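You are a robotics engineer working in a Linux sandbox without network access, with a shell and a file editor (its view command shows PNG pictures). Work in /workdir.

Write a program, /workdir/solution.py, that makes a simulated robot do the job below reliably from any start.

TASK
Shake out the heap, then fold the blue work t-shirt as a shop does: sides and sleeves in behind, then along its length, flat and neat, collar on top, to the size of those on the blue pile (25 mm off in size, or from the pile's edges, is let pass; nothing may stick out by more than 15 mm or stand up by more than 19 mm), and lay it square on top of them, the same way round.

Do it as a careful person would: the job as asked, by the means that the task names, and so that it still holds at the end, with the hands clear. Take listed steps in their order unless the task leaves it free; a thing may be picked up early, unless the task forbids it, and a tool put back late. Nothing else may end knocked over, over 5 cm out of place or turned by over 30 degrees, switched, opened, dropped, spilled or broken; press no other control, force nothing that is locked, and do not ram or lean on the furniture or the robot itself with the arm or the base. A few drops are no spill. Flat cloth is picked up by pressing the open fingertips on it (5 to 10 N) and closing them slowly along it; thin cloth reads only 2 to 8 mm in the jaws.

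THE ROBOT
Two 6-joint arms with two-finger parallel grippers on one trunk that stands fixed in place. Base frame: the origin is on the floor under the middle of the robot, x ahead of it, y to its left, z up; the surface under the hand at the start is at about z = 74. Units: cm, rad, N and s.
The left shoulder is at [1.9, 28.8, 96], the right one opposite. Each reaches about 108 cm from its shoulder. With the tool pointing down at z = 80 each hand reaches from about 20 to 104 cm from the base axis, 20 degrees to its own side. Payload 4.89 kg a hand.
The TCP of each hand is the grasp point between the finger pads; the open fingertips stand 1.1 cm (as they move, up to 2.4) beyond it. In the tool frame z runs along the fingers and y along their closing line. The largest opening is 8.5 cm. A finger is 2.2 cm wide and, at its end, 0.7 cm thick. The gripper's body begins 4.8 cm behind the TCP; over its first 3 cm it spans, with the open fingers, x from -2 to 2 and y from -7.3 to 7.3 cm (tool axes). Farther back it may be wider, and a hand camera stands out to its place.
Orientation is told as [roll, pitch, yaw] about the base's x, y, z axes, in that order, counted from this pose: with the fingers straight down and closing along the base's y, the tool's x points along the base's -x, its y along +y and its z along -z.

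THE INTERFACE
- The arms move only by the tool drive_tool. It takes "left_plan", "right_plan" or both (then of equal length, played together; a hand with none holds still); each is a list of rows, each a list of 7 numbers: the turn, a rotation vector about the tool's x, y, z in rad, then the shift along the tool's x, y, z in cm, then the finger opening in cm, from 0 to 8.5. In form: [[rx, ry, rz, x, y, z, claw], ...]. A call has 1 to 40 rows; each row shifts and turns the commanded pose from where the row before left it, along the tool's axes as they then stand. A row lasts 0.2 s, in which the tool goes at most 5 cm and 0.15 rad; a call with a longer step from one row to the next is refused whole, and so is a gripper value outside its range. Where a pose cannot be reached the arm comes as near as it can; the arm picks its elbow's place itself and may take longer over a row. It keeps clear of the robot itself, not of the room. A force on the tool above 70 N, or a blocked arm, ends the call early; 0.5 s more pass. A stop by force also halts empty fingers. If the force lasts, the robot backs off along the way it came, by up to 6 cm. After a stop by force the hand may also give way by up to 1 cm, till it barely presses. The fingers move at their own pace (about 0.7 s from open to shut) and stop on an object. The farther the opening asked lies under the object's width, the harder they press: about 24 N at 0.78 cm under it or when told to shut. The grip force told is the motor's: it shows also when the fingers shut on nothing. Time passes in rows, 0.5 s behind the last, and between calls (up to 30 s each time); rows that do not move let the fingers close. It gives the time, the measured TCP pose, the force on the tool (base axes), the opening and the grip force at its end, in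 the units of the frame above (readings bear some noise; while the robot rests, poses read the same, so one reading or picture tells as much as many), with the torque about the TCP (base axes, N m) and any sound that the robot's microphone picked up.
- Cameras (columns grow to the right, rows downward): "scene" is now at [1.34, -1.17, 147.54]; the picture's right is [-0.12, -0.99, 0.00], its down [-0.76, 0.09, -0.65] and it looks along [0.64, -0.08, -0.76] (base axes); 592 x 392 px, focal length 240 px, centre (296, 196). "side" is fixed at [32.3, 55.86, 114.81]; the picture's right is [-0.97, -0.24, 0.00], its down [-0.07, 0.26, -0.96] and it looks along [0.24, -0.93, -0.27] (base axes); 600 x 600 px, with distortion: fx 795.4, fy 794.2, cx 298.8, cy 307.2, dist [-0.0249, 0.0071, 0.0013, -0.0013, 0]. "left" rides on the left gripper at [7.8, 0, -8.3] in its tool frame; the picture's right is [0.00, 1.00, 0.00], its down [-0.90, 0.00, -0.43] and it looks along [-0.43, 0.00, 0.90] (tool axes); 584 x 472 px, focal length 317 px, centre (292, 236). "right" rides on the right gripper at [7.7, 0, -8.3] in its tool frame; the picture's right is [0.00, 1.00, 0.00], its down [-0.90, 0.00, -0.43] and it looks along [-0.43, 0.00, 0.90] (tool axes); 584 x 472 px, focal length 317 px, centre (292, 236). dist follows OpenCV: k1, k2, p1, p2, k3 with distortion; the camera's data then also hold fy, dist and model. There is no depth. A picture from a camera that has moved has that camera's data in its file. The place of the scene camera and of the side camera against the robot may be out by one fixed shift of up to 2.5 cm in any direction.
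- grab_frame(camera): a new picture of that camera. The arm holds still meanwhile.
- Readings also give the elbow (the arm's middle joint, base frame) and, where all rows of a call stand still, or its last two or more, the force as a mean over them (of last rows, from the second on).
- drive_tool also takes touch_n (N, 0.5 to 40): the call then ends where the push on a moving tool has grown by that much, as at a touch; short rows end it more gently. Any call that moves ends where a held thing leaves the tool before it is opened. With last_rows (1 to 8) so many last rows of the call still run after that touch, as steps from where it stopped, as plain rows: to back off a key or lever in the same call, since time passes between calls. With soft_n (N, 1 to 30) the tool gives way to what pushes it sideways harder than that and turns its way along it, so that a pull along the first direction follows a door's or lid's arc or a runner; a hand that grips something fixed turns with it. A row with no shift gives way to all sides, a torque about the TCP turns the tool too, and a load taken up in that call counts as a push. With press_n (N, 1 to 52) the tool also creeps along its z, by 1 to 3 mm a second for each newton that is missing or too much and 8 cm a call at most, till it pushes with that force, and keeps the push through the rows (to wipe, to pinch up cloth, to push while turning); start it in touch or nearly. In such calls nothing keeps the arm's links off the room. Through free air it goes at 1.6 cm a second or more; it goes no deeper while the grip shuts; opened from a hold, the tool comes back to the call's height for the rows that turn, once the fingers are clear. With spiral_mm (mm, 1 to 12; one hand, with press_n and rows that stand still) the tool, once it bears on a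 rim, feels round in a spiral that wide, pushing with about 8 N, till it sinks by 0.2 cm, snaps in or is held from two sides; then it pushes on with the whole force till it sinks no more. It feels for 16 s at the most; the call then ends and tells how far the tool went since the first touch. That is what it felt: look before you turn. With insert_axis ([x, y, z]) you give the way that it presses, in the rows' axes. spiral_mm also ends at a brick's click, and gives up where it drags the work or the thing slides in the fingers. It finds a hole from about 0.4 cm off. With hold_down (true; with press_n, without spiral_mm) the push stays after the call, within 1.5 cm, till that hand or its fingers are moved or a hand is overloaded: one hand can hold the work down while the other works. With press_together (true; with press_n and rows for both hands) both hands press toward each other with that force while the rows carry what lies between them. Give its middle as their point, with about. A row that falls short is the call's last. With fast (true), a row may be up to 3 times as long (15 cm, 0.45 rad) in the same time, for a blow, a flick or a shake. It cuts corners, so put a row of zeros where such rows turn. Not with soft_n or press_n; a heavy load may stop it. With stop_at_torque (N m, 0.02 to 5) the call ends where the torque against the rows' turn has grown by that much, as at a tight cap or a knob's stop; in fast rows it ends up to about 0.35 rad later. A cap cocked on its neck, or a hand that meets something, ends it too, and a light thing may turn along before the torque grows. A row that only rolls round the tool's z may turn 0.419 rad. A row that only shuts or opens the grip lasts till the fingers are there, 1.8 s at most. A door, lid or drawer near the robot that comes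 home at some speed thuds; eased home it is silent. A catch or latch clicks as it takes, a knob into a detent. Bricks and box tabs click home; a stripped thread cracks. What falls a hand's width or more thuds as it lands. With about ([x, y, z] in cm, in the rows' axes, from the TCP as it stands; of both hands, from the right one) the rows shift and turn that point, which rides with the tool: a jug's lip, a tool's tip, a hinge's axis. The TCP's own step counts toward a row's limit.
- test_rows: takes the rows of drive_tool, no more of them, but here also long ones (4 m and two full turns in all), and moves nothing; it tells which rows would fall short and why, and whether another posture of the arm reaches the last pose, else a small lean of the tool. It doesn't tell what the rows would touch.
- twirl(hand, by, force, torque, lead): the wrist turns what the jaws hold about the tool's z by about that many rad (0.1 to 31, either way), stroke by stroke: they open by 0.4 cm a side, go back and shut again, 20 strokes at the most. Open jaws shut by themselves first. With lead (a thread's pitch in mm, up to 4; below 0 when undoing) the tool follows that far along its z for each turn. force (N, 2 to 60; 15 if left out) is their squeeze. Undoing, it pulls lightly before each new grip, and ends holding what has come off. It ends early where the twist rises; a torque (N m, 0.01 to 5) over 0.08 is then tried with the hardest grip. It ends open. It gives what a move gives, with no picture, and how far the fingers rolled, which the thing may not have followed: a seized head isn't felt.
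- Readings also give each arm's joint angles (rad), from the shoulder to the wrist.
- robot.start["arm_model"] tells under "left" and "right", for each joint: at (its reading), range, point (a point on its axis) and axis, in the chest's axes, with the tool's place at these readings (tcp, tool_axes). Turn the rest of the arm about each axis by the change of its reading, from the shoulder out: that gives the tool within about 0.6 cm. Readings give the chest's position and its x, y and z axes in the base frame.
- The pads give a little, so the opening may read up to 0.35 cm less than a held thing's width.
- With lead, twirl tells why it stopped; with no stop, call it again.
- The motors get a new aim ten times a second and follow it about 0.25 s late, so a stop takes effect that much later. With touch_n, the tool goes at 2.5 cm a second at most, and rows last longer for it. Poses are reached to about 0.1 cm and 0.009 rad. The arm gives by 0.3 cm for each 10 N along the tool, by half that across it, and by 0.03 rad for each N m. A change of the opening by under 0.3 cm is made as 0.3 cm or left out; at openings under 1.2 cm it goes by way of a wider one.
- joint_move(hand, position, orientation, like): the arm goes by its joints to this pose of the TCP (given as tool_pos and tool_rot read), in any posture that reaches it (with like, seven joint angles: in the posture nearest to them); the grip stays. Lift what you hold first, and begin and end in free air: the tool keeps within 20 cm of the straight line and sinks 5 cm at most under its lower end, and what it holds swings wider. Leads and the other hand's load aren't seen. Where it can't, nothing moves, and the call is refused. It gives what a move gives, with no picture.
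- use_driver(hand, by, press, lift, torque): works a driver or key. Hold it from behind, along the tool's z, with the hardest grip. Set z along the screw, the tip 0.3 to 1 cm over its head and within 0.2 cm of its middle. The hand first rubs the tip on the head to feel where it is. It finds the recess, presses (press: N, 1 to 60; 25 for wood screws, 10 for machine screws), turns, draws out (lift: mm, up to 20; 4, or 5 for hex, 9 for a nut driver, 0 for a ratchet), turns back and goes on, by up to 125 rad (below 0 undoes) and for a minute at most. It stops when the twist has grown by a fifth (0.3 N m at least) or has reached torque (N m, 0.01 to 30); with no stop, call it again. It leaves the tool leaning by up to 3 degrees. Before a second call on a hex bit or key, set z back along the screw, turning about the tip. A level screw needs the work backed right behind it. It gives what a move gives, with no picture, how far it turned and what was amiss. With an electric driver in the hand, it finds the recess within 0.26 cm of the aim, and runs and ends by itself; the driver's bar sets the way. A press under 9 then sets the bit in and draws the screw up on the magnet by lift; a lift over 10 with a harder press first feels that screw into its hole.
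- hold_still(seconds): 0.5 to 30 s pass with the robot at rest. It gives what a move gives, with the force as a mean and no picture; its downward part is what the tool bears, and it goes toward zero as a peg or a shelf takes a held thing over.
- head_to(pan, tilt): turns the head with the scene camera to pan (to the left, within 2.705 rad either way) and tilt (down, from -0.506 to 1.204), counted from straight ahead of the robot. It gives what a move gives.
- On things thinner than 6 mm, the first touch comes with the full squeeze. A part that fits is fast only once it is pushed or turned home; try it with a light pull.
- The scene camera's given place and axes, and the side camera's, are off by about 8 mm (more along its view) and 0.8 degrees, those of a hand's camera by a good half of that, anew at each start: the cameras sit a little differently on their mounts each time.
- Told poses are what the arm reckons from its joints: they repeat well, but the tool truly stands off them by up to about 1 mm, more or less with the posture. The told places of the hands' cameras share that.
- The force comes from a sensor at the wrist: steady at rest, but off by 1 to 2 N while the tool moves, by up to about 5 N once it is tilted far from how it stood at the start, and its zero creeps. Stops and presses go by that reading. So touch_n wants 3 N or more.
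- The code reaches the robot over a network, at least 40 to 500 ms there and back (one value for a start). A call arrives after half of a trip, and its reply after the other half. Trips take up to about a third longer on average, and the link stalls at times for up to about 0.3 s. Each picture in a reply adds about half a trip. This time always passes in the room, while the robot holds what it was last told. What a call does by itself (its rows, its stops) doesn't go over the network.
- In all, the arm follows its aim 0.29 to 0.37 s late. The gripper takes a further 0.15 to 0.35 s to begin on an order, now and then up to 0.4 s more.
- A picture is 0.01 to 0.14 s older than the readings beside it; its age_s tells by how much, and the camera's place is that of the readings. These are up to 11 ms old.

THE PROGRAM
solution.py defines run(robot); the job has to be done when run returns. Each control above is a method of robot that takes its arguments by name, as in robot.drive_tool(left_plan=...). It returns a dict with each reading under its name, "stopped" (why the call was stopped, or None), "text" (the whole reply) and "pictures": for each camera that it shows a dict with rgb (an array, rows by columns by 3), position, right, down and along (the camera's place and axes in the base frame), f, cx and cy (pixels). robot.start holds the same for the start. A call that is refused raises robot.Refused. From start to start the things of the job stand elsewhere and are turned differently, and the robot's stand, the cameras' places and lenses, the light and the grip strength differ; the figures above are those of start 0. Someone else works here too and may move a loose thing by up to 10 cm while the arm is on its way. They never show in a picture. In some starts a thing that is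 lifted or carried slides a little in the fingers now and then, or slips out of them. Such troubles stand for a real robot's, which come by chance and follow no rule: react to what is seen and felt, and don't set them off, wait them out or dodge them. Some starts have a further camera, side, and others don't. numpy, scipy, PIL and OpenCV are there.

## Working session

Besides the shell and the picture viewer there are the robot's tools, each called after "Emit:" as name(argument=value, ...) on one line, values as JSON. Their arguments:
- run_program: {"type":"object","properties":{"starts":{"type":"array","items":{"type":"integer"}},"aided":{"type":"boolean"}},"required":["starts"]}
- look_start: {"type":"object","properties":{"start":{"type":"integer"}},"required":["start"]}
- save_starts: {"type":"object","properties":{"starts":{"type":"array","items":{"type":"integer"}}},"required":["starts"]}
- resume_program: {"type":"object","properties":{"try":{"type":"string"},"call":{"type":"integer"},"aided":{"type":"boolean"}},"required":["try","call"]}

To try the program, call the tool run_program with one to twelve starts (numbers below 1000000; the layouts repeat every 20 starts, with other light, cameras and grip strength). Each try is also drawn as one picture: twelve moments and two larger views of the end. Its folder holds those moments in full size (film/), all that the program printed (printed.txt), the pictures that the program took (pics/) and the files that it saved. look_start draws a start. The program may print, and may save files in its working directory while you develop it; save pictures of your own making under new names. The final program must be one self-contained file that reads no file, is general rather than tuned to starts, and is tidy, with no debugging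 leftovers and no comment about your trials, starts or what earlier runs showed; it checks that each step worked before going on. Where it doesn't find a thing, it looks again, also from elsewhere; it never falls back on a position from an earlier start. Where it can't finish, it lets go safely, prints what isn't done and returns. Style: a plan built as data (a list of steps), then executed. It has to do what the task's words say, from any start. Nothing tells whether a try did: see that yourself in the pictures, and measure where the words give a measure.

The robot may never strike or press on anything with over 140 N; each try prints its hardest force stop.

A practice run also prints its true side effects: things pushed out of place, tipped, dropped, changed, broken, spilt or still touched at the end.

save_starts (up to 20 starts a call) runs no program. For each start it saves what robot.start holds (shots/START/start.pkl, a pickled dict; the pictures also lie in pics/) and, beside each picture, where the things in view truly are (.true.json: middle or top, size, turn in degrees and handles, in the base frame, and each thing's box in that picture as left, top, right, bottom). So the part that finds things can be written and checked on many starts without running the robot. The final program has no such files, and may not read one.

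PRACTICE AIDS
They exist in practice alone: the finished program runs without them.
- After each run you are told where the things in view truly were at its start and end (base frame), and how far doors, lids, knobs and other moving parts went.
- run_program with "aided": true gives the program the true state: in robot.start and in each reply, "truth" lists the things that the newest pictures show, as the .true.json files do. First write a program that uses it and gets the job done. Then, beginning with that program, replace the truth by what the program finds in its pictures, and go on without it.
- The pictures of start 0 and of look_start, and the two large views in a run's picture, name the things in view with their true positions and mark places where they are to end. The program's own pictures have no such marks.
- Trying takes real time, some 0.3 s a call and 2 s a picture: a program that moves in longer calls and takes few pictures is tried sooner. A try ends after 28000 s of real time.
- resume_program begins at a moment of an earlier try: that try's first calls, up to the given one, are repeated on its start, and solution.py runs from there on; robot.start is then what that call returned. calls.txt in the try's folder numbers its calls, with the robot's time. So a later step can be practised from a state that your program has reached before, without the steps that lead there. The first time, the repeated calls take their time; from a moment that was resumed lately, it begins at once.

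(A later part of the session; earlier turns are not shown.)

```bash
cd /workdir; sed -n 1,420p src/c_job.py
```

```text
# ---------------------------------------------------------------- handling cloth

HANG_AT, HANG_Z = np.array([46.0, -2.0]), 150.0
TUNE = dict(loop=2.2, cuff=3, sleeve_z=3.0, hem_z=1.8, taut=0.5, arc=0.8, inset=1.6, bite=1.6, yaw0=0.75, yaw1=-0.8, lean1=(0.35, 0.35), end_z=2.6, high=0.85, stroke=(0, 0), fold=2.2)
THICK = 0.6                                     # jaws wider than this hold more than one corner


@dataclass
class Job:
    """What the steps know and hand on to one another."""
    arms: Arms
    pile: Frame = None
    pile_z: float = BENCH_Z + 3
    shirt: Frame = None
    cloth: np.ndarray = None                    # where the shirt was last seen in the plan view
    just_held: np.ndarray = None
    print_seen: bool = False


def shirt_in(job, pictures, z=BENCH_Z + 0.4):
    """The plan view of some pictures, and the shirt's patch in it."""
    view, valid = plan_view(pictures, z)
    found = patches(blue(view) & valid & NEAR_BENCH & ~job.pile.covers(GRID, 2.5))
    expect(found, 'the shirt is not to be seen')
    return view, found[0]


def survey(job, z=BENCH_Z + 0.4):
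    view, job.cloth = shirt_in(job, look_down(job.arms, (53, -9)), z)
    return view, job.cloth


def pinch(arms, grips, z=BENCH_Z, opening=4.0, force=7):
    """Presses the open fingertips on the cloth and closes them along it; grips is hand -> (point, yaw)."""
    aside, over, near, down, nudge = {}, {}, {}, {}, {}
    for hand, (point, yaw) in grips.items():
        lean = lean_for(hand, [*point, z + 3])
        if size(lean) > 0.01:                   # both fingertips have to stay level with the bench
            radial = nearest_angle(angle_of(lean), yaw, np.pi)
            yaw = radial + np.clip(yaw - radial, -0.8, 0.8)
            lean = heading(yaw) * (lean @ lean) / (heading(yaw) @ lean)
        tilt = size(lean)
        low = tips_at(point + unit(lean) * min(3 * tilt, 1) * 0.8 * np.cos(tilt),
                      z + 0.75 - 0.75 * (opening / 7) ** 2 * np.cos(tilt) + 1.1 * np.sin(tilt), lean)['point']
        aside[hand] = to([min(point[0], 70), SIDE[hand] * max(SIDE[hand] * point[1], 16), z + 28], yaw, claw=opening)
        over[hand], near[hand], down[hand] = (to(np.add(low, [0, 0, up]), yaw, lean, opening) for up in (11, 2, 0))
        nudge[hand] = np.r_[0.12 * heading(yaw), 0]
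    arms.move([aside] * (len(grips) - 1) + [over, near, {**down, 'rows': 2}])
    closing = [opening, opening, *np.linspace(opening, 1.2, 5)[1:]]
    arms.move([{h: to(by=nudge[h] * (-1) ** k, claw=claw) for h in grips} for k, claw in enumerate(closing)]
              + [each(grips, claw=0), each(grips)], press_n=force)
    expect(all(arms.holds(h) for h in grips), 'a pinch has caught no cloth')


def pinch_pair(arms, points, body, **how):
    """Pinches an edge with both hands, closing along the line between them; body is a point on the rest."""
    angle = angle_of(-left_of(points['left'] - points['right']))
    spin = np.pi * ((body - points['left']) @ heading(angle) > 0)
    grips = {}
    for h in HANDS:
        yaw = angle - SIDE[h] * spin
        arms.half_turn[h] = SIDE[h] * np.pi * (abs(yaw - arm_plane(h, points[h])[0]) > 3.5)
        grips[h] = points[h], yaw + arms.half_turn[h]
    pinch(arms, grips, **how)


def pinch_tip(job, hand, cloth, anchor):
    """Pinches the tip of the cloth that lies farthest from anchor, after a close look at it."""
    def tip_of(mask):
        points = GRID[mask & (GRID[..., 0] > BENCH_X[0] + 1)]
        expect(len(points), 'the shirt hangs off the bench')
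        return points[np.argmax(size(points - anchor))]

    rough = tip_of(cloth)
    job.arms.move([{hand: camera_aim([*rough, BENCH_Z + 30], 0.26)}])
    _, cloth = shirt_in(job, [hand_picture(job.arms, hand)], BENCH_Z + 0.7)
    tip = tip_of(cloth & (size(GRID - rough) < 11))
    job.arms.half_turn[hand] = 0.0
    yaw = nearest_angle(angle_of(tip - anchor) + np.pi / 2, 0, np.pi)
    pinch(job.arms, {hand: (bite_at(cloth, tip, 1.8), yaw)}, opening=4.5)


def shaking(hands):
    return [each(hands, by=[0, 0, -14]), each(hands, by=[0, 0, 14])] * 2


def trail(arms, hand):
    """Shakes the shirt from one hand and draws it aside, so that its lowest tip trails on the bench."""
    start, end = (-23, 38) if hand == 'left' else (18, -42)
    arms.move([{hand: to(by=[0, 0, 8]), OTHER[hand]: to(by=[0, 0, 8], claw=4.5)},
               {hand: to([50, (arms.place(hand)[1] + start) / 2, 122], 0), OTHER[hand]: parked(OTHER[hand])},
               {hand: to([46, start, 158])}, *shaking([hand]), {'rows': 2},
               {hand: to([56, (start + end) / 2, 132]), 'step': 9}, {hand: to([62, end, 102]), 'step': 7}])


def hang(job):
    """Hangs the shirt taut between the hands and shakes it. Returns how far down it reaches, and
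    whether it hangs open from the hem's corners."""
    arms = job.arms
    span = np.clip(arms.span() - 3, 24, 64)
    arms.move([each(by=[0, 0, 10]), arms.abreast(HANG_AT + [9, 0], 108, span), arms.abreast(HANG_AT, HANG_Z, span)])
    arms.move([{'step': 1, **{h: to(by=[0, SIDE[h] * (82 - span) / 2, 0]) for h in HANDS}}], touch_n=3.5)
    span = arms.span() - 1.2
    arms.move([arms.abreast(HANG_AT, HANG_Z, span), *shaking(HANDS), {'rows': 3}])
    expect(all(arms.holds(h) for h in HANDS), 'the shirt has slipped from a hand')
    down, across = np.meshgrid(np.arange(12, 85, 1 / PIXELS), np.arange(-30, 19, 1 / PIXELS), indexing='ij')
    view, valid = resample([arms.picture('scene')],
                           np.dstack([np.full(down.shape, HANG_AT[0]), HANG_AT[1] + across, HANG_Z - FINGERTIP - down]))
    found = patches(blue(view) & valid)
    if not found:
        return 12.0, False
    cloth = found[0]
    depth = down[cloth].max()
    shoulders = [down[cloth & (np.abs(across - lane) < 2)].max(initial=0) for lane in (-16, 16)]
    body = (np.abs(across) < 15) & (down < 48) & valid
    upright = abs(np.angle(rib_directions(view, cloth)[body].mean())) < 0.3
    job.print_seen = (cloth & ~blue(view) & (np.abs(across) < 12)).sum() > 8 * PIXELS ** 2
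    return depth, 42 < span < 51 and 58 < depth < 74 and min(shoulders) > 49 and cloth[body].mean() > 0.95 and upright


def drag_on(arms, lane, span):
    """Waypoints that lower the hanging shirt before the bench and draw it on, the hands ending at lane's origin."""
    def way(x, z, **how):
        return arms.abreast(lane.at((x - lane.origin[0]) / np.cos(lane.angle)), z, span, lane.angle, **how)

    before, end = BENCH_X[0] - 6, lane.origin[0]
    return [way(before, HANG_Z, step=8), {'rows': 2}, way(before, HANG_Z - 20), way(before + 18, BENCH_Z + 22, step=8),
            way(end - 15, BENCH_Z + 8, spin=0.4, step=8), way(end, BENCH_Z + 3.6, spin=0, step=5)]


def put_down(job, waypoints):
    """Plays the waypoints, lets go with both hands and notes where."""
    job.arms.move([*waypoints, each(claw=4.5), each(by=[0, 0, 12])])
    job.just_held = np.array([job.arms.place(h)[:2] for h in HANDS])
    job.arms.move([{h: parked(h) for h in HANDS}])


def spread(job, depth):
    """Lays the hanging shirt out on the bench."""
    span = job.arms.span()
    lane = Frame(np.array([np.clip(BENCH_X[0] + depth + 6, 84, 98), max(-13, span / 2 - 42)]), 0.0)
    put_down(job, drag_on(job.arms, lane, span))


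def collar_frame(mask, angle):
    """The frame of a shirt whose sides are folded in, from the collar along roughly angle; the collar's misfit."""
    box = box_round(mask, angle)
    neck, misfit = fit_neck(mask, Frame(box.at(-2), box.angle), box.width / 2 - 2, turn=0)
    start = box.local(neck.origin)[0]
    return Frame(box.at(start), box.angle, box.length - start, box.width), misfit


# ---------------------------------------------------------------- the steps

def see_pile(job, pictures):
    view, valid = plan_view(pictures, job.pile_z - 0.6)
    found = [(mask, box_round(mask, np.pi)) for mask in patches(blue(view) & valid & NEAR_BENCH)]
    found = [mask for mask, box in found if 600 < area(mask) > 0.9 * box.length * box.width and box.length < 50]
    return collar_frame(found[0], np.pi)[0] if found else None


def look_at_pile(job):
    """Measures the pile anew; it keeps the old measure while the shirt lies against the pile."""
    job.pile = see_pile(job, look_down(job.arms, job.pile.at(job.pile.length / 2), (0.02, 0.5))) or job.pile


def calibrate(job):
    """Finds how the left hand's camera sits on its mount, from several views of the print on the pile."""
    pictures, spots = [], []
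    for offset, tilt, yaw in (((0, 0, 46), 0.5, 0), ((0, 0, 46), 0.1, 0), ((0, -30, 46), 0.15, 0), ((0, -6, 24), 0.4, 0),
                              ((0, -6, 24), 0.1, -1.5), ((-12, -20, 44), -0.25, -1.5), ((6, -6, 44), 0.2, -2.6),
                              ((0, -4, 44), 0.3, -1.3)):
        job.arms.move([dict(left=camera_aim(np.r_[job.pile.at(job.pile.length / 2), job.pile_z] + offset, tilt, yaw))])
        picture = job.arms.picture('left')
        picture['last_row'] = picture['cy'] + 0.2 * picture['f']
        view, valid = plan_view([picture], job.pile_z)
        warm = np.clip((view[..., 0] - view[..., 2]) / (view.sum(2) + 30) + 0.03, 0, None) * job.pile.covers(GRID, -4)
        warm *= valid
        spot = (GRID * warm[..., None]).sum((0, 1)) / max(warm.sum(), 1e-9)
        if warm.sum() > 5 and valid[size(GRID - spot) < 8].all():
            pictures.append(picture)
            spots.append(np.r_[spot, job.pile_z])

    def misfit(guess):
        errors = [project(remounted(p, guess), np.r_[guess[6:], job.pile_z]) - project(p, s) for p, s in zip(pictures, spots)]
        return np.r_[np.ravel(errors) / 0.5, guess[:6] / [0.5, 0.5, 0.8, 0.008, 0.008, 0.008]]

    if len(pictures) >= 4:
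        job.arms.mount_error['left'] = optimize.least_squares(misfit, np.r_[np.zeros(6), spots[0][:2]]).x[:6]


def find_pile(job):
    arms, pictures, job.pile = job.arms, [], None
    arms.call('head_to', pan=0.0, tilt=0.8)
    for y in (40, 15, -15):
        pictures += look_down(arms, (53, y))
        job.pile = job.pile or see_pile(job, pictures[-2:])
        if job.pile:
            break
    expect(job.pile, 'the pile is not to be seen')
    arms.move([dict(left=tips_at(job.pile.at(job.pile.length / 2), BENCH_Z + 11, yaw=0, claw=0))])
    expect(arms.move([dict(left=to(by=[0, 0, -10]), step=1)], touch_n=3), 'the top of the pile is not to be felt')
    job.pile_z = arms.place('left')[2] - FINGERTIP
    arms.move([dict(left=to(by=[0, 0, 10], claw=4))])
    calibrate(job)
    look_at_pile(job)


def shake_out(job):
    """Goes from tip to lowest tip, hand to hand, till two far corners are held; then spreads the shirt."""
    arms = job.arms
    _, cloth = survey(job)
    middle = GRID[cloth].mean(0)
    hand = 'left' if GRID[cloth][np.argmax(size(GRID[cloth] - middle)), 1] > 10 else 'right'
    if hand == 'right':
        arms.move([dict(left=parked('left'))])
    pinch_tip(job, hand, cloth, middle)
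    for turn in range(4):
        trail(arms, hand)
        expect(arms.holds(hand), 'the shirt has slipped from the hand')
        thin, anchor = arms.width(hand) < THICK, arms.place(hand)[:2]
        _, cloth = shirt_in(job, [arms.picture('scene')])
        hand = OTHER[hand]
        pinch_tip(job, hand, cloth & (SIDE[hand] * (GRID[..., 1] - anchor[1]) > 24), anchor)
        if turn > 0 and thin:
            break
    spread(job, hang(job)[0])


def take_hem(job):
    """Takes up the likeliest pair of corners; if that is not the hem, spreading from it lays the hem bare."""
    for _ in range(3):
        view, cloth = survey(job)
        choices = []
        for score, ends in corner_pairs(view, cloth, job.just_held):
            ways = [dict(zip(HANDS, order)) for order in (ends, ends[::-1])]
            if score > 0.6 and max(map(room_for, ways)) > 0:
                choices.append(max(ways, key=room_for))
        expect(choices, 'no pair of corners lies open')
        pinch_pair(job.arms, {h: bite_at(cloth, choices[0][h]) for h in HANDS}, GRID[cloth].mean(0))
        depth, by_hem = hang(job)
        if by_hem:
            return
        spread(job, depth)
    raise Setback('the hem has not come to hand')


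def turn_round(job):
    """If the front faces the robot, lays the hem down pointing away from it and changes hands."""
    arms, span = job.arms, job.arms.span()
    if not job.print_seen:
        return
    put_down(job, [arms.abreast((50, -15), 134, span, 0.15), arms.abreast((56, -20), 106, span, 0.55, step=8),
                   arms.abreast((63, -14), 92, span, 1.25, 1.0, step=7), arms.abreast((64, 3), 77.6, span, np.pi / 2, 0, step=6)])
    _, cloth = survey(job)
    corners = {h: bite_at(cloth, held + [0, 3] + 3 * unit(held - job.just_held.mean(0)))
               for h, held in zip(HANDS, job.just_held[::-1])}
    pinch_pair(arms, corners, GRID[cloth].mean(0))
    expect(hang(job)[1], 'the shirt does not hang open from its hem')
    expect(not job.print_seen, 'the front still faces the robot')


def lay_face_down(job):
    """Lays the shirt out beside the pile, collar near."""
    beside = GRID[job.pile.covers(GRID) & (np.abs(GRID[..., 0] - BENCH_X[0] - 18) < 8)][:, 1].min() - 36
    lane = Frame(np.array([BENCH_X[0] + 65, -4.0]), np.arctan2(-4 - beside, 47))
    put_down(job, drag_on(job.arms, lane, job.arms.span()))
    job.just_held = None
    view, cloth = survey(job)
    neck, misfit = fit_neck(cloth, Frame(lane.at(lane.local(GRID[cloth])[:, 0].min()), lane.angle), 18, turn=1)
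    end = far_end(lane, cloth, 0, 6) - 6
    hem = lane.at(end, (edge(lane, cloth, end, 1) - edge(lane, cloth, end, -1)) / 2)
    job.shirt = Frame(neck.origin, angle_of(hem - neck.origin), size(hem - neck.origin) + 6)
    expect(misfit < 0.8 and job.shirt.length > 64, 'the shirt does not lie flat')
    expect((~blue(view) & ndimage.binary_erosion(cloth, iterations=8)).sum() < 8 * PIXELS ** 2, 'the shirt lies face up')


def fold_side(job, side):
    """Turns one side over the back, taut between a hand at the sleeve and a hand at the hem."""
    arms, shirt, cloth, crease = job.arms, job.shirt, job.cloth, job.pile.width / 2 + TUNE['loop']
    far, near = HANDS[::side]
    outward = side * shirt.axes[1]
    sleeve = TUNE['cuff'] + max(range(12, 20), key=lambda along: edge(shirt, cloth, along, side))
    hem = far_end(shirt, cloth, side * 20) - 1.8
    along = {near: sleeve, far: hem}
    reach = {h: edge(shirt, cloth, along[h], side) - 1.4 - crease for h in HANDS}

    def over(hand, turn):
        low, lean, taut = (TUNE['sleeve_z'], 0.8, -1) if hand == near else (TUNE['hem_z'], 0, 1)
        point = shirt.at(along[hand] + taut * TUNE['taut'] * np.sin(turn), side * (crease + reach[hand] * np.cos(turn)))
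        return tips_at(point, BENCH_Z + TUNE['arc'] * reach[hand] * np.sin(turn) + low * turn / np.pi, outward * lean)

    arms.move([{far: parked(far)}])
    pinch(arms, {near: (shirt.at(sleeve, side * (crease + reach[near])), shirt.angle)}, opening=3.5)
    arms.move([{near: tips_at(shirt.at(sleeve, side * 23), BENCH_Z + max(crease + reach[near] - 23, 4), outward * 0.8)},
               {far: to([*shirt.at(hem - 22, side * 34), BENCH_Z + 22], shirt.angle)}])
    pinch(arms, {far: (shirt.at(hem, side * (crease + reach[far])), shirt.angle)}, opening=3.5)
    arms.move([{'step': 5, **{h: over(h, turn) for h in HANDS}} for turn in np.linspace(1.0, np.pi, 6)])
    expect(all(arms.holds(h) for h in HANDS), 'the side has slipped from a hand')
    arms.move([{near: to(claw=2.2), far: to(claw=3.5)},
               {near: to(by=[*(-3 * outward), 2.5]), far: to(by=[*(-2 * outward), 0.4]), 'rows': 2}, each(by=[0, 0, 9]),
               {h: parked(h) for h in HANDS}])


def fold_sides(job):
    for side in (1, -1):
        fold_side(job, side)
        _, cloth = survey(job, BENCH_Z + 0.7)
    job.shirt, misfit = collar_frame(cloth, job.shirt.angle)
    expect(misfit < 1.0 and abs(job.shirt.width - job.pile.width) < 2.5, 'the sides have not folded in evenly')


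def fold_length(job):
    """Carries the hem up to the shoulders, with the fingers tipped inward so that the sides stay turned in."""
    arms, shirt, cloth, T = job.arms, job.shirt, job.cloth, TUNE
    across = {h: SIDE[h] * (edge(shirt, cloth, shirt.length - 3, SIDE[h]) - T['inset']) for h in HANDS}
    along = {h: far_end(shirt, cloth, across[h] * 0.85) - T['bite'] for h in HANDS}
    pinch(arms, {h: (shirt.at(along[h], across[h]), shirt.angle - SIDE[h] * T['yaw0']) for h in HANDS}, z=BENCH_Z + 0.2, opening=4.5)
    fold, start = job.pile.length + T['fold'], {h: arms.state(h) for h in HANDS}

    def way(turn):
        aims, part = {'step': 6}, turn / np.pi
        for h in HANDS:
            reach, lean = along[h] - fold, np.array([T['lean1'][0], -SIDE[h] * T['lean1'][1]]) @ shirt.axes
            aims[h] = tips_at(shirt.at(fold + reach * np.cos(turn), across[h]), BENCH_Z + T['high'] * reach * np.sin(turn) + T['end_z'] * part,
                              start[h][4:6] * (1 - part) + lean * part, yaw=start[h][3] * (1 - part) + (shirt.angle - SIDE[h] * T['yaw1']) * part)
        return aims

    arms.move([way(turn) for turn in np.linspace(0, np.pi, 9)[1:]])
    expect(all(arms.holds(h) for h in HANDS), 'the hem has slipped from a hand')
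    outward = {h: to(by=[*(np.array([-T['stroke'][0], SIDE[h] * T['stroke'][1]]) @ shirt.axes), 0.5]) for h in HANDS}
    arms.move([each(claw=3.5), {**outward, 'rows': 2}, each(by=[0, 0, 12], lean=(0, 0))])
    _, cloth = survey(job, BENCH_Z + 1.5)
    job.shirt, misfit = collar_frame(cloth, shirt.angle)
    expect(abs(job.shirt.length - job.pile.length) < 3 and abs(job.shirt.width - job.pile.width) < 3,
           'the folded shirt is not the size of the pile')


def lay_on_pile(job):
    """Takes all layers at the shoulders, swings the folded shirt face up and lays it on the pile."""
    arms, shirt, along = job.arms, job.shirt, 7.4
    look_at_pile(job)
    pile, drop, top = job.pile, shirt.length - along, job.pile_z + FINGERTIP
    points = {h: shirt.at(along, SIDE[h] * (edge(shirt, job.cloth, along + 1, SIDE[h]) - 2.0)) for h in HANDS}
    pinch_pair(arms, points, shirt.at(shirt.length), z=BENCH_Z + 0.6, opening=6, force=9)
    span, end = size(points['left'] - points['right']), along + (pile.length - shirt.length) / 2

    def lift(along, z, spin=0.5):
        return arms.abreast(shirt.at(along), z, span, shirt.angle, spin * np.pi, step=6)

    def lay(along, up, spin=0.5, step=4):
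        way = arms.abreast(pile.at(along), top + up, span, nearest_angle(pile.angle + np.pi, 0), spin * np.pi, step=step)
        way['right']['lean'] = (0, 0.4)         # keeps its wrist away from the left arm
        return way

    arms.move([lift(along + 2, BENCH_Z + 8, 0.85), lift(along + 12, BENCH_Z + 21, 0.65),
               lift(shirt.length - 6, BENCH_Z + drop + 1), lift(shirt.length - 6, top + drop + 5),
               lay(end + drop + 1, drop + 4, step=6), {'rows': 7}])
    arms.move([lay(end + drop + 0.5, drop - 1), lay(end + 0.6 * drop, 0.75 * drop), lay(end + 0.25 * drop, 0.38 * drop, 0.25),
               lay(end + 2, 4, 0), lay(end, 1.3, 0, step=2)])
    outward = {h: to(by=[*(-3 * SIDE[h] * left_of(heading(pile.angle))), 0.4]) for h in HANDS}
    arms.move([each(claw=4.5), {**outward, 'rows': 2}, each(by=[-3, 0, 12])])
    look_down(arms, pile.at(pile.length / 2), (0.02, 0.5))


def let_go(job):
    """Sets down whatever is held in the middle of the bench, and takes the hands clear."""
    arms = job.arms
    holding = [h for h in HANDS if arms.holds(h)]
    half = min(arms.span() / 2, 20) if len(holding) == 2 else 0
    free = {h: parked(h) for h in HANDS if h not in holding}
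    moves = [[{h: to(by=[0, 0, 6 * (arms.place(h)[2] < 130)]) for h in HANDS}, free]]
    if holding:
        moves += [[{h: to([x, SIDE[h] * half - 12, z], 0) for h in holding} for x, z in ((48, 145), (56, 115), (74, 82))]]
    for waypoints in moves + [[each(claw=4.5), each(holding, by=[0, 0, 12])], [{h: parked(h) for h in HANDS}]]:
        try:
            arms.move(waypoints)
        except (Setback, arms.robot.Refused):
            continue
    job.just_held = None


# ---------------------------------------------------------------- the plan

@dataclass
class Step:
    name: str
    do: Callable
    back_to: str                                # where to go on if the step does not come off


PLAN = [
    Step('find the pile', find_pile, back_to='find the pile'),
    Step('shake out the heap', shake_out, back_to='shake out the heap'),
    Step('take up the hem', take_hem, back_to='shake out the heap'),
    Step('turn the back to the robot', turn_round, back_to='take up the hem'),
    Step('lay the shirt face down', lay_face_down, back_to='take up the hem'),
    Step('fold in the sides and sleeves', fold_sides, back_to='shake out the heap'),
    Step('fold along the length', fold_length, back_to='shake out the heap'),
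    Step('lay the shirt on the pile', lay_on_pile, back_to='shake out the heap'),
]
MOST_SETBACKS = 12


def run(robot):
    job, names = Job(Arms(robot)), [step.name for step in PLAN]
    index = setbacks = 0
    while index < len(PLAN):
        step = PLAN[index]
        try:
            step.do(job)
            index += 1
        except (Setback, robot.Refused) as reason:
            print(f'Could not {step.name}: {reason}')
            let_go(job)
            setbacks += 1
            if setbacks > MOST_SETBACKS:
                print('Not done:', '; '.join(names[index:]))
                return
            index = names.index(step.back_to)
```

```bash
cd /workdir; cat src/hooks.py; cat dev/drive.py; cat dev/ed.py; nproc; free -g; ls runs tmp | head -150
```

```text
# ---- practice-only logging
import time as _time, pickle as _pickle, traceback as _tb
_LOG=open('log.txt','w'); _TXT=open('texts.txt','w'); np.set_printoptions(legacy='1.25')
def _f(x):
    if isinstance(x,Frame): return f'F({x.origin[0]:.1f},{x.origin[1]:.1f},{np.degrees(x.angle):.1f}deg,{x.length:.1f}x{x.width:.1f})'
    if isinstance(x,np.ndarray): return str(np.round(x,1).tolist()).replace(' ','')
    if isinstance(x,(tuple,list)): return '('+','.join(map(_f,x))+')'
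    if isinstance(x,dict): return _f(list(x.values()))
    return str(round(x,2)) if isinstance(x,float) else str(x)
def log(*a): print(*map(_f,a),file=_LOG,flush=True)
class _Stop(BaseException): pass
_S=dict(n=0,truth='',t0=None,cap=1e9,last=None,step='',stop_at=())
_call=Arms.call
def _logged(s,name,**k):
    t=_time.time(); t0=s.reading['t']
    if _S['t0'] is None: _S['t0']=t0
    o=_call(s,name,**k); _S['n']+=1; L=s.reading; n=_S['n']
    tr=[x for x in (o.get('truth') or []) if x.get('name','').startswith('blue')]
    if name=='grab_frame':
        _pickle.dump({'pic':o['pictures'][k['camera']],'truth':o.get('truth'),'mount':s.mount_error.get(k['camera'])},open(f'p{n:03d}.pkl','wb'))
        if tr:
            x=str([tr[0][a] for a in ('top_z','own_corners','neck','lies_open')]).replace(' ',''); _S['last']=tr[0]
            if x!=_S['truth']: log(f'#{n} pic',k['camera'],x)
            _S['truth']=x
        return o
    extra=[l[:150] for l in o.get('text','').split('\n') if 'reach' in l or 'short' in l or 'sound' in l]
    log(f"#{n} t={L['t']} dt={L['t']-t0:.1f} n={max([len(v) for a,v in k.items() if a.endswith('plan')]+[0])} r={_time.time()-t:.0f}", *[f"|{np.round(L[h+'_tool_pos'],1).tolist()} w={L[h+'_grip_width']} F={np.round(L[h+'_wrist_force']).astype(int).tolist()}".replace(', ',',') for h in HANDS],(o.get('stopped') or '')[:90],*extra)
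    _TXT.write(f'#{n} {name} '+o.get('text','')+'\n'); _TXT.flush()
    if _S['step'] in _S.get('film',()) and name=='drive_tool' and min(L[h+'_tool_pos'][2] for h in HANDS)<100:
        try: cv2.imwrite(f's{n:03d}.jpg',s.robot.grab_frame(camera='side')['pictures']['side']['rgb'][:,:,::-1])
        except Exception as e: _S['film']=()
    return o
Arms.call=_logged
def keep(name,view,mask=None,marks=()):
    _pickle.dump({'view':np.ascontiguousarray(np.clip(view[:,:,::-1],0,255).astype('u1')),'mask':mask,'marks':marks,'truth':_S['last']},open(f"v{_S['n']:03d}_{name}.pkl",'wb'))
def _wrap(name,after):
    f=globals()[name]
    def g(*a,**k):
        r=f(*a,**k); after(r,*a,**k); return r
    globals()[name]=g
_wrap('survey',lambda r,job,*a,**k:keep(_S['step'],*r))
_wrap('see_pile',lambda r,job,p:log('  pile',r,job.pile_z))
_wrap('calibrate',lambda r,job:log('  mount',job.arms.mount_error['left']*[10,10,10,1000,1000,1000]))
_wrap('hang',lambda r,job:log('  hang',r,job.arms.span(),'print',job.print_seen))
_wrap('align_scene',lambda r,arms,c:log('  scene',arms.mount_error['scene']*[10,10,10,1000,1000,1000]))
_wrap('shirt_in',lambda r,job,p,*a:(keep('scene',*r),log('  edges',[(round(edge(job.shirt,r[1],v,1),1),round(edge(job.shirt,r[1],v,-1),1)) for v in (7,11,18,26,34,42,50,58,64)])) if _S['step']=='fold_sides' and len(p)==1 else 0)
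_wrap('fit_neck',lambda r,*a,**k:log('  neck',r))
_wrap('collar_frame',lambda r,m,a:log('  collar',r,[(round(edge(r[0],m,v,1),1),round(edge(r[0],m,v,-1),1)) for v in range(6,int(r[0].length),6)]))
_wrap('corner_pairs',lambda r,*a:log('  pairs',r[:3]))
_pinch=pinch
def pinch(arms,grips,**k):
    log('  pinch',list(grips),grips); _pinch(arms,grips,**k)
def _step(step):
    do=step.do; tag=do.__name__
    def g(job):
        t=job.arms.reading['t']-(_S['t0'] or 0)
        if t>_S['cap'] and tag in ('shake_out','take_hem'): log('CAP'); raise _Stop()
        _S['step']=tag; log('STEP',tag,job.shirt)
        try: do(job)
        except Setback as e:
            log('SETBACK',tag,e)
            if any(w in str(e) for w in _S.get('go_on',())): return
            if tag in _S['stop_at']: raise _Stop()
            raise
        if tag=='lay_on_pile': _final(job)
    step.do=g
def _side(job):
    P=job.pile; job.arms.move([dict(left=camera_aim([P.at(P.length/2)[0],4,84],1.35,1.57))]); job.arms.picture('left')
def _final(job):
    arms,P=job.arms,job.pile
    def top():
        pics=look_down(arms,P.at(P.length/2),(0.02,0.5))
        keep('pile',plan_view(pics,job.pile_z+1.8)[0],None,[[P.at(a,c) for a,c in ((0,-P.width/2),(0,P.width/2),(P.length,P.width/2),(P.length,-P.width/2))]])
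    top(); _side(job)
    if not _S.get('press'): return
    arms.move([dict(left=to(by=[0,0,15]))])
    for a,c in ((P.length-2.5,P.width/2-2.5),(P.length-2.5,0),(P.length-2.5,2.5-P.width/2)):
        X=P.at(a,c); lean=lean_for('left',[*X,82])
        arms.move([dict(left=tips_at(X,job.pile_z+9,lean,yaw=0,claw=2.0)),dict(left=to(by=[0,0,-4]))])
        arms.move([dict(left=to(by=[0,0,-6]),step=1)],touch_n=12); arms.move([dict(left=to(by=[0,0,9]))]); arms.picture('left')
    top(); _side(job)


for _s in PLAN: _step(_s)
_run=run
def run(robot):
    try: _run(robot)
    except _Stop: pass
    except Exception: log('CRASH',_tb.format_exc()); raise
import sys,os,time; sys.path.insert(0,'/workdir/dev'); sys.path.insert(0,'/workdir')
from sim import *
W='/workdir/tmp/m'+os.environ.get('W',''); os.makedirs(W,exist_ok=True); os.chdir(W); os.system('rm -f *.pkl')
import solution as S
def save(job,name): pickle.dump(job,open(f'/workdir/tmp/ck_{name}.pk','wb'))
def load(name):
    job=pickle.load(open(f'/workdir/tmp/ck_{name}.pk','rb')); job.arms.robot.film=[]; return job
def fresh(n,**kw):
    m=Sim(n,**kw); m.cl.place([36,-12],0); m.play({},100); job=S.Job(S.Arms(m)); S.find_pile(job); return job
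def do(job,*fs):
    for f in fs:
        S._S['step']=f; S.log('STEP',f)
        try: getattr(S,f)(job)
        except S.Setback as e: print('SETBACK',f,e,flush=True)
def top(job,k=5,x=(30,106),y=(-46,28),under=False):
    m=job.arms.robot
    return shot(m,k,x,y,X=m.cl.x*[1,1,-1]+[0,0,148] if under else None)
def sideview(cl,X,k=5,x=(25,110),z=(72,125)): return render(cl,z,(-x[1],-x[0]),k,X=np.c_[X[:,2],-X[:,0],-X[:,1]])[0]
def endview(cl,X,k=5,y=(-50,35),z=(72,125)): return render(cl,z,y,k,X=np.c_[X[:,2],X[:,1],-X[:,0]])[0]
def out(ims,cols): mont(ims,cols,'/workdir/tmp/a.png')
def marks(im,pose,f):
    for h,(x,Q) in pose.items():
        a,b,c,d=(tuple(int(v) for v in f(p)) for p in (x+Q[:,2]*2.4,x-Q[:,2]*5,x+Q[:,2]*2.4+Q[:,1],x+Q[:,2]*2.4-Q[:,1])); cv2.line(im,a,b,(0,0,255),1); cv2.line(im,c,d,(0,255,0),2)
    return im
def strip(m,idx,k=3.2,x=(30,106),y=(-36,20),z=(72,115)):
    ims=[]
    for i in idx:
        n,X,pose=m.film[i]; a=marks(render(m.cl,x,y,k,X=X)[0],pose,lambda p:((y[1]-p[1])*k,(x[1]-p[0])*k)); b=marks(endview(m.cl,X,k,y,z),pose,lambda p:((y[1]-p[1])*k,(z[1]-p[2])*k))
        im=np.vstack([a,b]); cv2.putText(im,f'{i} #{n}',(2,12),0,.4,(255,255,255),1); ims.append(im)
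    return ims
def part(job,sel,k=5,x=(30,76),y=(-32,12),under=False):
    cl=copy.copy(job.arms.robot.cl); cl.T=cl.T[sel(cl.P[cl.T].mean(1))]
    return render(cl,x,y,k,X=cl.x*[1,1,-1] if under else None)[0]
def par(f,args):
    import multiprocessing as mp
    with mp.Pool(2) as p: return p.map(f,args,1)
def label(im,t):
    for i in range(0,len(t),36): cv2.putText(im,t[i:i+36],(2,11+i//3),0,.36,(255,255,255),1)
    return im
import re
A,B,C,H='/workdir/src/a_head.py','/workdir/src/b_see.py','/workdir/src/c_job.py','/workdir/src/hooks.py'
def sub(f,a,b):
    s=open(f).read(); assert s.count(a)==1,(f,a,s.count(a)); open(f,'w').write(s.replace(a,b))
def subdef(f,name,new):
    s=open(f).read(); m=re.search(r'^def '+name+r'\(.*?(?=^\S|\Z)',s,re.S|re.M); assert m,name
    open(f,'w').write(s[:m.start()]+(new.strip('\n')+'\n\n\n' if new.strip() else '')+s[m.end():])
2
               total        used        free      shared  buff/cache   available
Mem:               3           0           3           0           0           3
Swap:              0           0           0
runs:
002_start0
003_start0
003_start1
003_start11
003_start13
003_start15
003_start2
003_start3
003_start4
003_start5
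003_start6
003_start7
003_start9
004_start0
004_start1
004_start11
004_start13
004_start15
004_start2
004_start3
004_start4
004_start5
004_start6
004_start7
004_start9
005_start0
006_start6
007_start4
008_start4
009_start4
010_start4
011_start4

tmp:
a.png
b.png
c1.py
c2.py
ck_flat4.pk
ck_fold_length4.pk
ck_fold_sides4.pk
ck_hang4.pk
ck_laid_a.pk
ck_laid_b.pk
ck_laid_c.pk
ck_lay_face_down4.pk
ck_strip_a.pk
ck_strip_b.pk
ck_strip_c.pk
geo.py
m
m0.png
m1.png
s1.py
s2.py
s3.py
s4.py
s5.py
src_010
t1.py
t2.py
t3.py
t4.py
t5.py
t6.py
t7.py
t8.py
t9.py
top.png
```

```bash
cd /workdir; cat dev/sim.py; cat tmp/s5.py tmp/s4.py tmp/s1.py tmp/s2.py; cat dev/v.py
```

```text
"""The kinematic mock with my cloth model under it."""
import os; os.environ['OMP_NUM_THREADS']=os.environ['OPENBLAS_NUM_THREADS']='1'
import sys; sys.path.insert(0,'/workdir/dev')
import mock,inspect,copy
from mock import KMock,ARM,Rot,caps,segd,camera,pile_of,R2,pickle,R0
import cloth; from cloth import *
from mont import mont
class Box:
    def __init__(s,c,a): s.c,s.a=c,a
    def covers(s,P): return (np.abs((P-s.c)@R2(s.a))<[18.3,14]).all(1)
def draw(cl,p,bg,flip):
    X=cl.x-p['position']; z=X@p['along']; U=np.c_[p['cx']+p['f']*(X@p['right'])/np.maximum(z,1),p['cy']+p['f']*(X@p['down'])/np.maximum(z,1)]; H,W=bg.shape[:2]
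    Z=np.zeros((H,W)); ID=np.full((H,W),-1); UV=np.zeros((H,W,2)); N=cross(X[cl.T[:,1]]-X[cl.T[:,0]],X[cl.T[:,2]]-X[cl.T[:,0]]); N/=np.linalg.norm(N,axis=1)[:,None]+1e-9
    for t,tri in enumerate(cl.T):
        if z[tri].min()<2: continue
        u=U[tri]; lo=np.maximum(np.floor(u.min(0)).astype(int),0); hi=np.minimum(np.ceil(u.max(0)).astype(int)+1,(W,H)); a,b=u[1]-u[0],u[2]-u[0]; D=a[0]*b[1]-a[1]*b[0]
        if (hi<=lo).any() or abs(D)<1e-3: continue
        px,py=np.arange(lo[0],hi[0])[None]-u[0,0],np.arange(lo[1],hi[1])[:,None]-u[0,1]; q=(px*b[1]-py*b[0])/D; r=(py*a[0]-px*a[1])/D; B=np.dstack([1-q-r,q,r])
        w=B@(1/z[tri]); sl=np.s_[lo[1]:hi[1],lo[0]:hi[0]]; m=(B.min(2)>-.03)&(w>Z[sl]); Z[sl][m]=w[m]; ID[sl][m]=t; UV[sl][m]=B[m]@cl.P[tri]
    face=dot(N,X[cl.T[:,0]])<0; sh=.55+.45*np.abs(N@[.25,.25,.93]); col=np.array([62,90,130.])*(sh[ID]*(1+.04*np.sin(UV[...,1]*2*np.pi/1.24)))[...,None]
    col[(face[ID]==flip)&(np.abs(UV[...,0]-16)<1.8)&(np.abs(UV[...,1])<6)]=(220,140,90)
    ID[(ID>=0)&(Z<1e-3)]=-1
    return np.where((ID>=0)[...,None],col,bg).astype('u1')
class Sim(KMock):
    def __init__(s,n,flip=False,**kw):
        KMock.__init__(s,n,None); s.cl=Cloth(**{**dict(hinge=1,c=2),**kw}); c,a=pile_of(n); s.cl.pile=(Box(c,a),77.8); s.tex=mock.texture([],(c,a)); s.flip=flip
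        s.pose={h:ARM[h].fk(s.q[h])[:2] for h in ARM}; s.aim={h:[s.pose[h]]*30 for h in ARM}; s.jaw=dict(s.w); s.tie={}; s.film=[]; s.quiet=0; s.F={h:np.zeros(3) for h in ARM}; s.gap=9; s.clock=0; s.layers={}; s.verbose=1
    def rep(s,**k):
        o=KMock.rep(s,**k)
        for h in ARM: o[h+'_grip_width']=s.w[h] or (.33*s.layers[h] if h in s.tie else 0.); o[h+'_wrist_force']=s.F[h].tolist()
        return o
    def grab_frame(s,camera):
        p=mock.camera(s,camera); a=mock.render(p,s.tex,74)['rgb']; b=mock.render(p,s.tex,77.3)['rgb']; isp=lambda i:(i[...,1]<140.5)&(np.abs(i[...,2].astype(int)-i[...,0])>30)
        a[isp(a)]=(150,146,130); a[isp(b)]=b[isp(b)]; return s.rep(pictures={camera:{**p,'rgb':draw(s.cl,p,a,s.flip)}})
    def fingers(s):
        F=[]
        for h in ARM:
            x,Q=s.pose[h]; tip=2.4-1.3*(s.jaw[h]/8.5)**2; L=np.array([(a,b*(s.jaw[h]/2+.35),tip-.4-c) for a in(-.7,.7) for b in(-1,1) for c in(0,.9,1.8,3)])
            F.append(x+L@Q.T+(0 if h not in s.tie and s.jaw[h]>1.5 and not s.pressing else [0,0,500]))
        return np.vstack(F)
    pressing=False
    def touch(s,_): return False
    def tick(s):
        cl=s.cl; F0=s.fingers(); old=dict(s.pose)
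        for h in ARM:
            A=s.aim[h]=s.aim[h][-30:]; u,_,v=np.linalg.svd(np.mean([a[1] for a in A],0)); s.pose[h]=(np.mean([a[0] for a in A],0),u@v); s.jaw[h]+=np.clip(s.w[h]-s.jaw[h],-.1,.1)
            if h in s.tie and s.jaw[h]>1.0 and s.w[h]>0: del s.tie[h]; s.F[h]=np.zeros(3)
        F1=s.fingers(); F0=np.where(np.abs(F1-F0)>50,F1,F0); ties=[]; s.clock+=1
        for h,t in s.tie.items():
            L0=t['L']+(t['L0']-t['L'])*t['u']; t['u']=max(t['u']-.012,0); L1=t['L']+(t['L0']-t['L'])*t['u']; X1=s.pose[h][0]+L1@s.pose[h][1].T
            ties.append((t['W'],t['Wt'],old[h][0]+L0@old[h][1].T,X1,t['k'])); s.F[h]=-(t['k']*(X1-t['W']@cl.x)).sum(0)/2.4e6
        if not ties and s.quiet>25 and cKDTree(cl.x).query(F1,distance_upper_bound=2)[0].min()>2: return
        cl.step(8,F0=F0,F1=F1,ties=ties); s.quiet=s.quiet+1 if np.percentile(np.abs(cl.v).max(1),99)<1.5 and not ties else 0
        if s.clock%25==0: s.film.append((s.n+1,cl.x.astype('f'),{h:s.pose[h] for h in ARM}))
    def under(s,X):
        tri=s.cl.x[s.cl.T]; a,b,r=tri[:,1,:2]-tri[:,0,:2],tri[:,2,:2]-tri[:,0,:2],X[:2]-tri[:,0,:2]; D=a[:,0]*b[:,1]-a[:,1]*b[:,0]+1e-9
        p,q=(r[:,0]*b[:,1]-r[:,1]*b[:,0])/D,(r[:,1]*a[:,0]-r[:,0]*a[:,1])/D; B=np.c_[1-p-q,p,q]; t=np.where(B.min(1)>=0)[0]; return t,B[t]
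    def grip(s,h,opening):
        x,Q=s.pose[h]; tip=x+Q[:,2]*2.2; ey=Q[:,1]*[1,1,0]; ey/=np.linalg.norm(ey); ex=np.cross(ey,[0,0,-1]); rows=[]; L=[]; n=0
        for a in(-.8,.8):
            for b,to,up in((-.38,-.25,0),(0,0,.3*opening),(.38,.25,0)):
                t,B=s.under(tip+ex*a+ey*b*opening); n=max(n,len(t)); z=dot(B,s.cl.x[s.cl.T[t],2])
                for r,k in enumerate(np.argsort(z)): w=np.zeros(s.cl.n); w[s.cl.T[t[k]]]=B[k]; rows.append(w); L.append(tip+ex*a+ey*to*(1+r*1.5)+[0,0,up+.45*r+.15])
        if not rows: return
        W=sp.csr_matrix(np.array(rows)); s.layers[h]=n; s.tie[h]=dict(W=W,Wt=W.T.tocsr(),L=(np.array(L)-x)@Q,L0=(W@s.cl.x-x)@Q,u=1.,k=1.6e6/max(np.linalg.eigvalsh((W@W.T).toarray()).max(),1))
        if s.verbose: print('   grip',h,'layers',n,np.unique((W@s.cl.P/3).round()*3,axis=0).astype(int).tolist())
    def hold_still(s,seconds):
        s.play({},int(seconds/.008)); s.t+=seconds; return s.rep()
    def play(s,goal,n,stop=None):
        st={h:s.aim[h][-1] for h in ARM}; rv={h:Rot.from_matrix(st[h][1].T@goal[h][1]).as_rotvec() for h in goal}
        for k in range(1,n+1):
            for h in ARM: s.aim[h].append((st[h][0]+(goal[h][0]-st[h][0])*k/n,st[h][1]@Rot.from_rotvec(rv[h]*k/n).as_matrix()) if h in goal else st[h])
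            s.tick()
            if stop and stop(): return True
    def drive_tool(s,fast=False,**k):
        pl={h:k[h+'_plan'] for h in ARM if h+'_plan' in k}; N=len(list(pl.values())[0]); cur={h:ARM[h].fk(s.q[h])[:2] for h in pl}; w0=dict(s.w); s.pressing='press_n' in k
        if s.pressing:
            for h in pl:
                x,Q=cur[h]; tip=x+Q[:,2]*2.3; d=(tip[2]-s.cl.ground(tip[None])[0])/-Q[2,2]; cur[h]=(x+Q[:,2]*min(d,.3)-[0,0,max(d-.3,0)*-Q[2,2]],Q); s.q[h]=ARM[h].ik(*cur[h],s.q[h])[0]
            s.play(cur,40)
            for h in pl:
                if pl[h][-1][6]==0: s.w[h]=0; s.grip(h,w0[h])
            s.play({},110); s.t+=5; s.pressing=False; return s.rep()
        f0=dict(s.F); q0=dict(s.q); hit=False
        def touched():
            return any(np.linalg.norm(s.F[h][:2])>.95 or s.pose[h][0][2]-2.4<s.cl.ground(s.pose[h][0][None]+[0,0,9])[0]-.25 for h in pl)
        for i in range(N):
            for h in pl: r=np.array(pl[h][i]); x,Q=cur[h]; cur[h]=(x+Q@r[3:6],Q@Rot.from_rotvec(r[:3]).as_matrix()); s.w[h]=r[6]
            still=all(not np.any(np.abs(pl[h][i][:6])>1e-4) for h in pl) and any(abs(s.w[h]-s.jaw[h])>1 for h in pl)
            if s.play(cur,50 if 'touch_n' in k else 80 if still else 25,touched if 'touch_n' in k else None): hit=True; break
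        w=dict(s.w); s.n-=1; KMock.drive_tool(s,fast,**{a:(v[:i+1] if a.endswith('plan') else v) for a,v in k.items()}); s.w=w
        if hit:
            for h in pl: s.q[h]=ARM[h].ik(*s.pose[h],s.q[h])[0]; s.aim[h]=[s.pose[h]]*30
        s.play({},80); return s.rep(stopped='touch' if hit else None)
    def heap(s,seed):
        r=np.random.default_rng(seed); cl=s.cl; cl.place([36,-10],0); i=np.array([r.integers(cl.n)]); a=cl.x[i].copy(); b=np.array([[59,-6,145.]])
        for k in range(200): cl.step(8,[(i,a+(b-a)*k/200)])
        for k in range(330): cl.step(8,[(i,b+[4*np.sin(k/25+seed),4*np.cos(k/33),-k/5])])
        for k in range(100): cl.step(8)
def shot(s,k=5,x=(28,110),y=(-54,66),X=None):
    im,Z=render(s.cl,x,y,k,X=X); b=s.cl.pile[0]; C=np.array([(-18.3,-14),(18.3,-14),(18.3,14),(-18.3,14)])@R2(b.a).T+b.c
    cv2.polylines(im,[np.c_[(y[1]-C[:,1])*k,(x[1]-C[:,0])*k].astype('i4')],True,(0,200,0),1); cv2.putText(im,f'top {Z.max():.1f} med {np.median(Z[Z>0]):.1f}',(5,im.shape[0]-6),0,.45,(255,255,255),1); return im
import sys; sys.path.insert(0,'/workdir/dev')
from drive import *
base=dict(S.TUNE)
def f(a):
    name,kw=a; S.TUNE.update(base); S.TUNE.update(kw); job=load('strip_'+name); job.arms.robot.verbose=0; do(job,'fold_length'); m=job.arms.robot
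    held=[i for i,fr in enumerate(m.film) if fr[0]==m.film[0][0]+2][-1]
    return np.vstack([label(render(m.cl,(30,76),(-32,12),5,X=m.film[held][1])[0],name+str(list(kw.items())).replace("'",'').replace(' ','')),top(job,5,(30,76),(-32,12)),part(job,lambda P:P[:,0]>38,under=True)])
V=eval(sys.argv[1]); out(par(f,[(n,v) for n in sys.argv[2] for v in V]),8)
import sys; sys.path.insert(0,'/workdir/dev')
from drive import *
def f(a):
    name,kw=a
    job=fresh(4,**kw); m=job.arms.robot; m.verbose=0; m.cl.place([34.,-12],.12); m.flip=True; m.play({},50); job.shirt=S.Frame(np.array([34.,-12]),.12,68.5); S.survey(job); save(job,'laid_'+name)
    do(job,'fold_sides'); save(job,'strip_'+name); print(S._f(job.shirt)); return top(job)
out(par(f,[('a',{}),('b',dict(c=1.4,dead=.3)),('c',dict(c=1.2,dead=.4))]),3)
import sys,os,time; sys.path.insert(0,'/workdir/dev'); sys.path.insert(0,'/workdir')
from sim import *
os.chdir('/workdir/tmp/m'); os.system('rm -f *.pkl')
import solution as S
n=int(sys.argv[1]); m=Sim(n,flip=False); m.heap(n); ims=[shot(m,3.3)]; t=time.time()
for st in S.PLAN:
    def g(job,do=st.do,name=st.name):
        try: do(job)
        finally: ims.append(shot(m,3.3)); print(name,round(m.t),round(time.time()-t),flush=True); mont(ims,4,'/workdir/tmp/a.png')
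    st.do=g
S._S['go_on']=['evenly','size of']; S._S['cap']=300
S.run(m)
import sys; sys.path.insert(0,'/workdir/dev')
from drive import *
job=fresh(4); m=job.arms.robot; m.cl.place([104,-13],np.pi); m.flip=True; m.play({},50); save(job,'flat4')
_,cl=S.survey(job); S.pinch_pair(job.arms,{'left':np.array([36.6,9.8]),'right':np.array([36.6,-35.8])},np.array([70,-13])); print(S.hang(job),job.arms.span(),job.print_seen); save(job,'hang4')
ims=[]
for f in ('lay_face_down','fold_sides','fold_length'): do(job,f); ims.append(top(job)); save(job,f+'4')
ims.append(top(job,under=True))
do(job,'lay_on_pile'); ims.append(top(job,x=(20,96),y=(5,79))); out(ims,3)
import sys,glob,pickle,cv2,numpy as np,os
sys.path.insert(0,'/workdir/dev')
from mont import mont,load
def view(f,x=(26,110),y=(-52,34),sc=1.25,edge=False):
    d=pickle.load(open(f,'rb')); im=(255*(d['view']/255.)**.85).astype('u1')
    if f.endswith('pile.pkl'): x,y=(30,90),(14,74); sc*=84/60
    im=cv2.resize(im,None,fx=sc,fy=sc,interpolation=cv2.INTER_CUBIC); k=4*sc
    if edge and d['mask'] is not None:
        for c in cv2.findContours(d['mask'].astype('u1'),0,1)[0]: cv2.polylines(im,[(c*sc).astype('i4')],True,(0,255,255),1)
    for m in d['marks']:
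        P=((np.atleast_2d(np.array(m,float))[:,:2]-[16,-64])[:,::-1]*k).astype('i4')
        if len(P)==1: cv2.circle(im,tuple(map(int,P[0])),4,(0,0,255),1)
        else: cv2.polylines(im,[P],len(P)>2,(0,255,0),1)
    im=np.ascontiguousarray(im[int((x[0]-16)*k):int((x[1]-16)*k),int((y[0]+64)*k):int((y[1]+64)*k)][::-1,::-1])
    for a in range(30,110,10): cv2.putText(im,f'-{a}',(0,int((x[1]-a)*k)+3),0,.33,(0,0,200),1)
    for a in range(-50,80,10): cv2.putText(im,f'|{a}',(int((y[1]-a)*k)-1,im.shape[0]-3),0,.33,(0,0,200),1)
    return im
def views(pats,cols,out='/workdir/tmp/a.png',**k):
    fs=[f for p in pats for f in sorted(glob.glob('/workdir/runs/'+p))]
    ims=[view(f,**k) if os.path.basename(f)[0]=='v' else load(f) for f in fs]
    w=ims[0].shape[1]; ims=[i if i.shape[1]==w else cv2.resize(i,(w,int(i.shape[0]*w/i.shape[1])),interpolation=cv2.INTER_AREA) for i in ims]
    mont(ims,cols,out,lab=[f.split('runs/')[1].replace('_start','/').replace('.pkl','')[4:] for f in fs])
```

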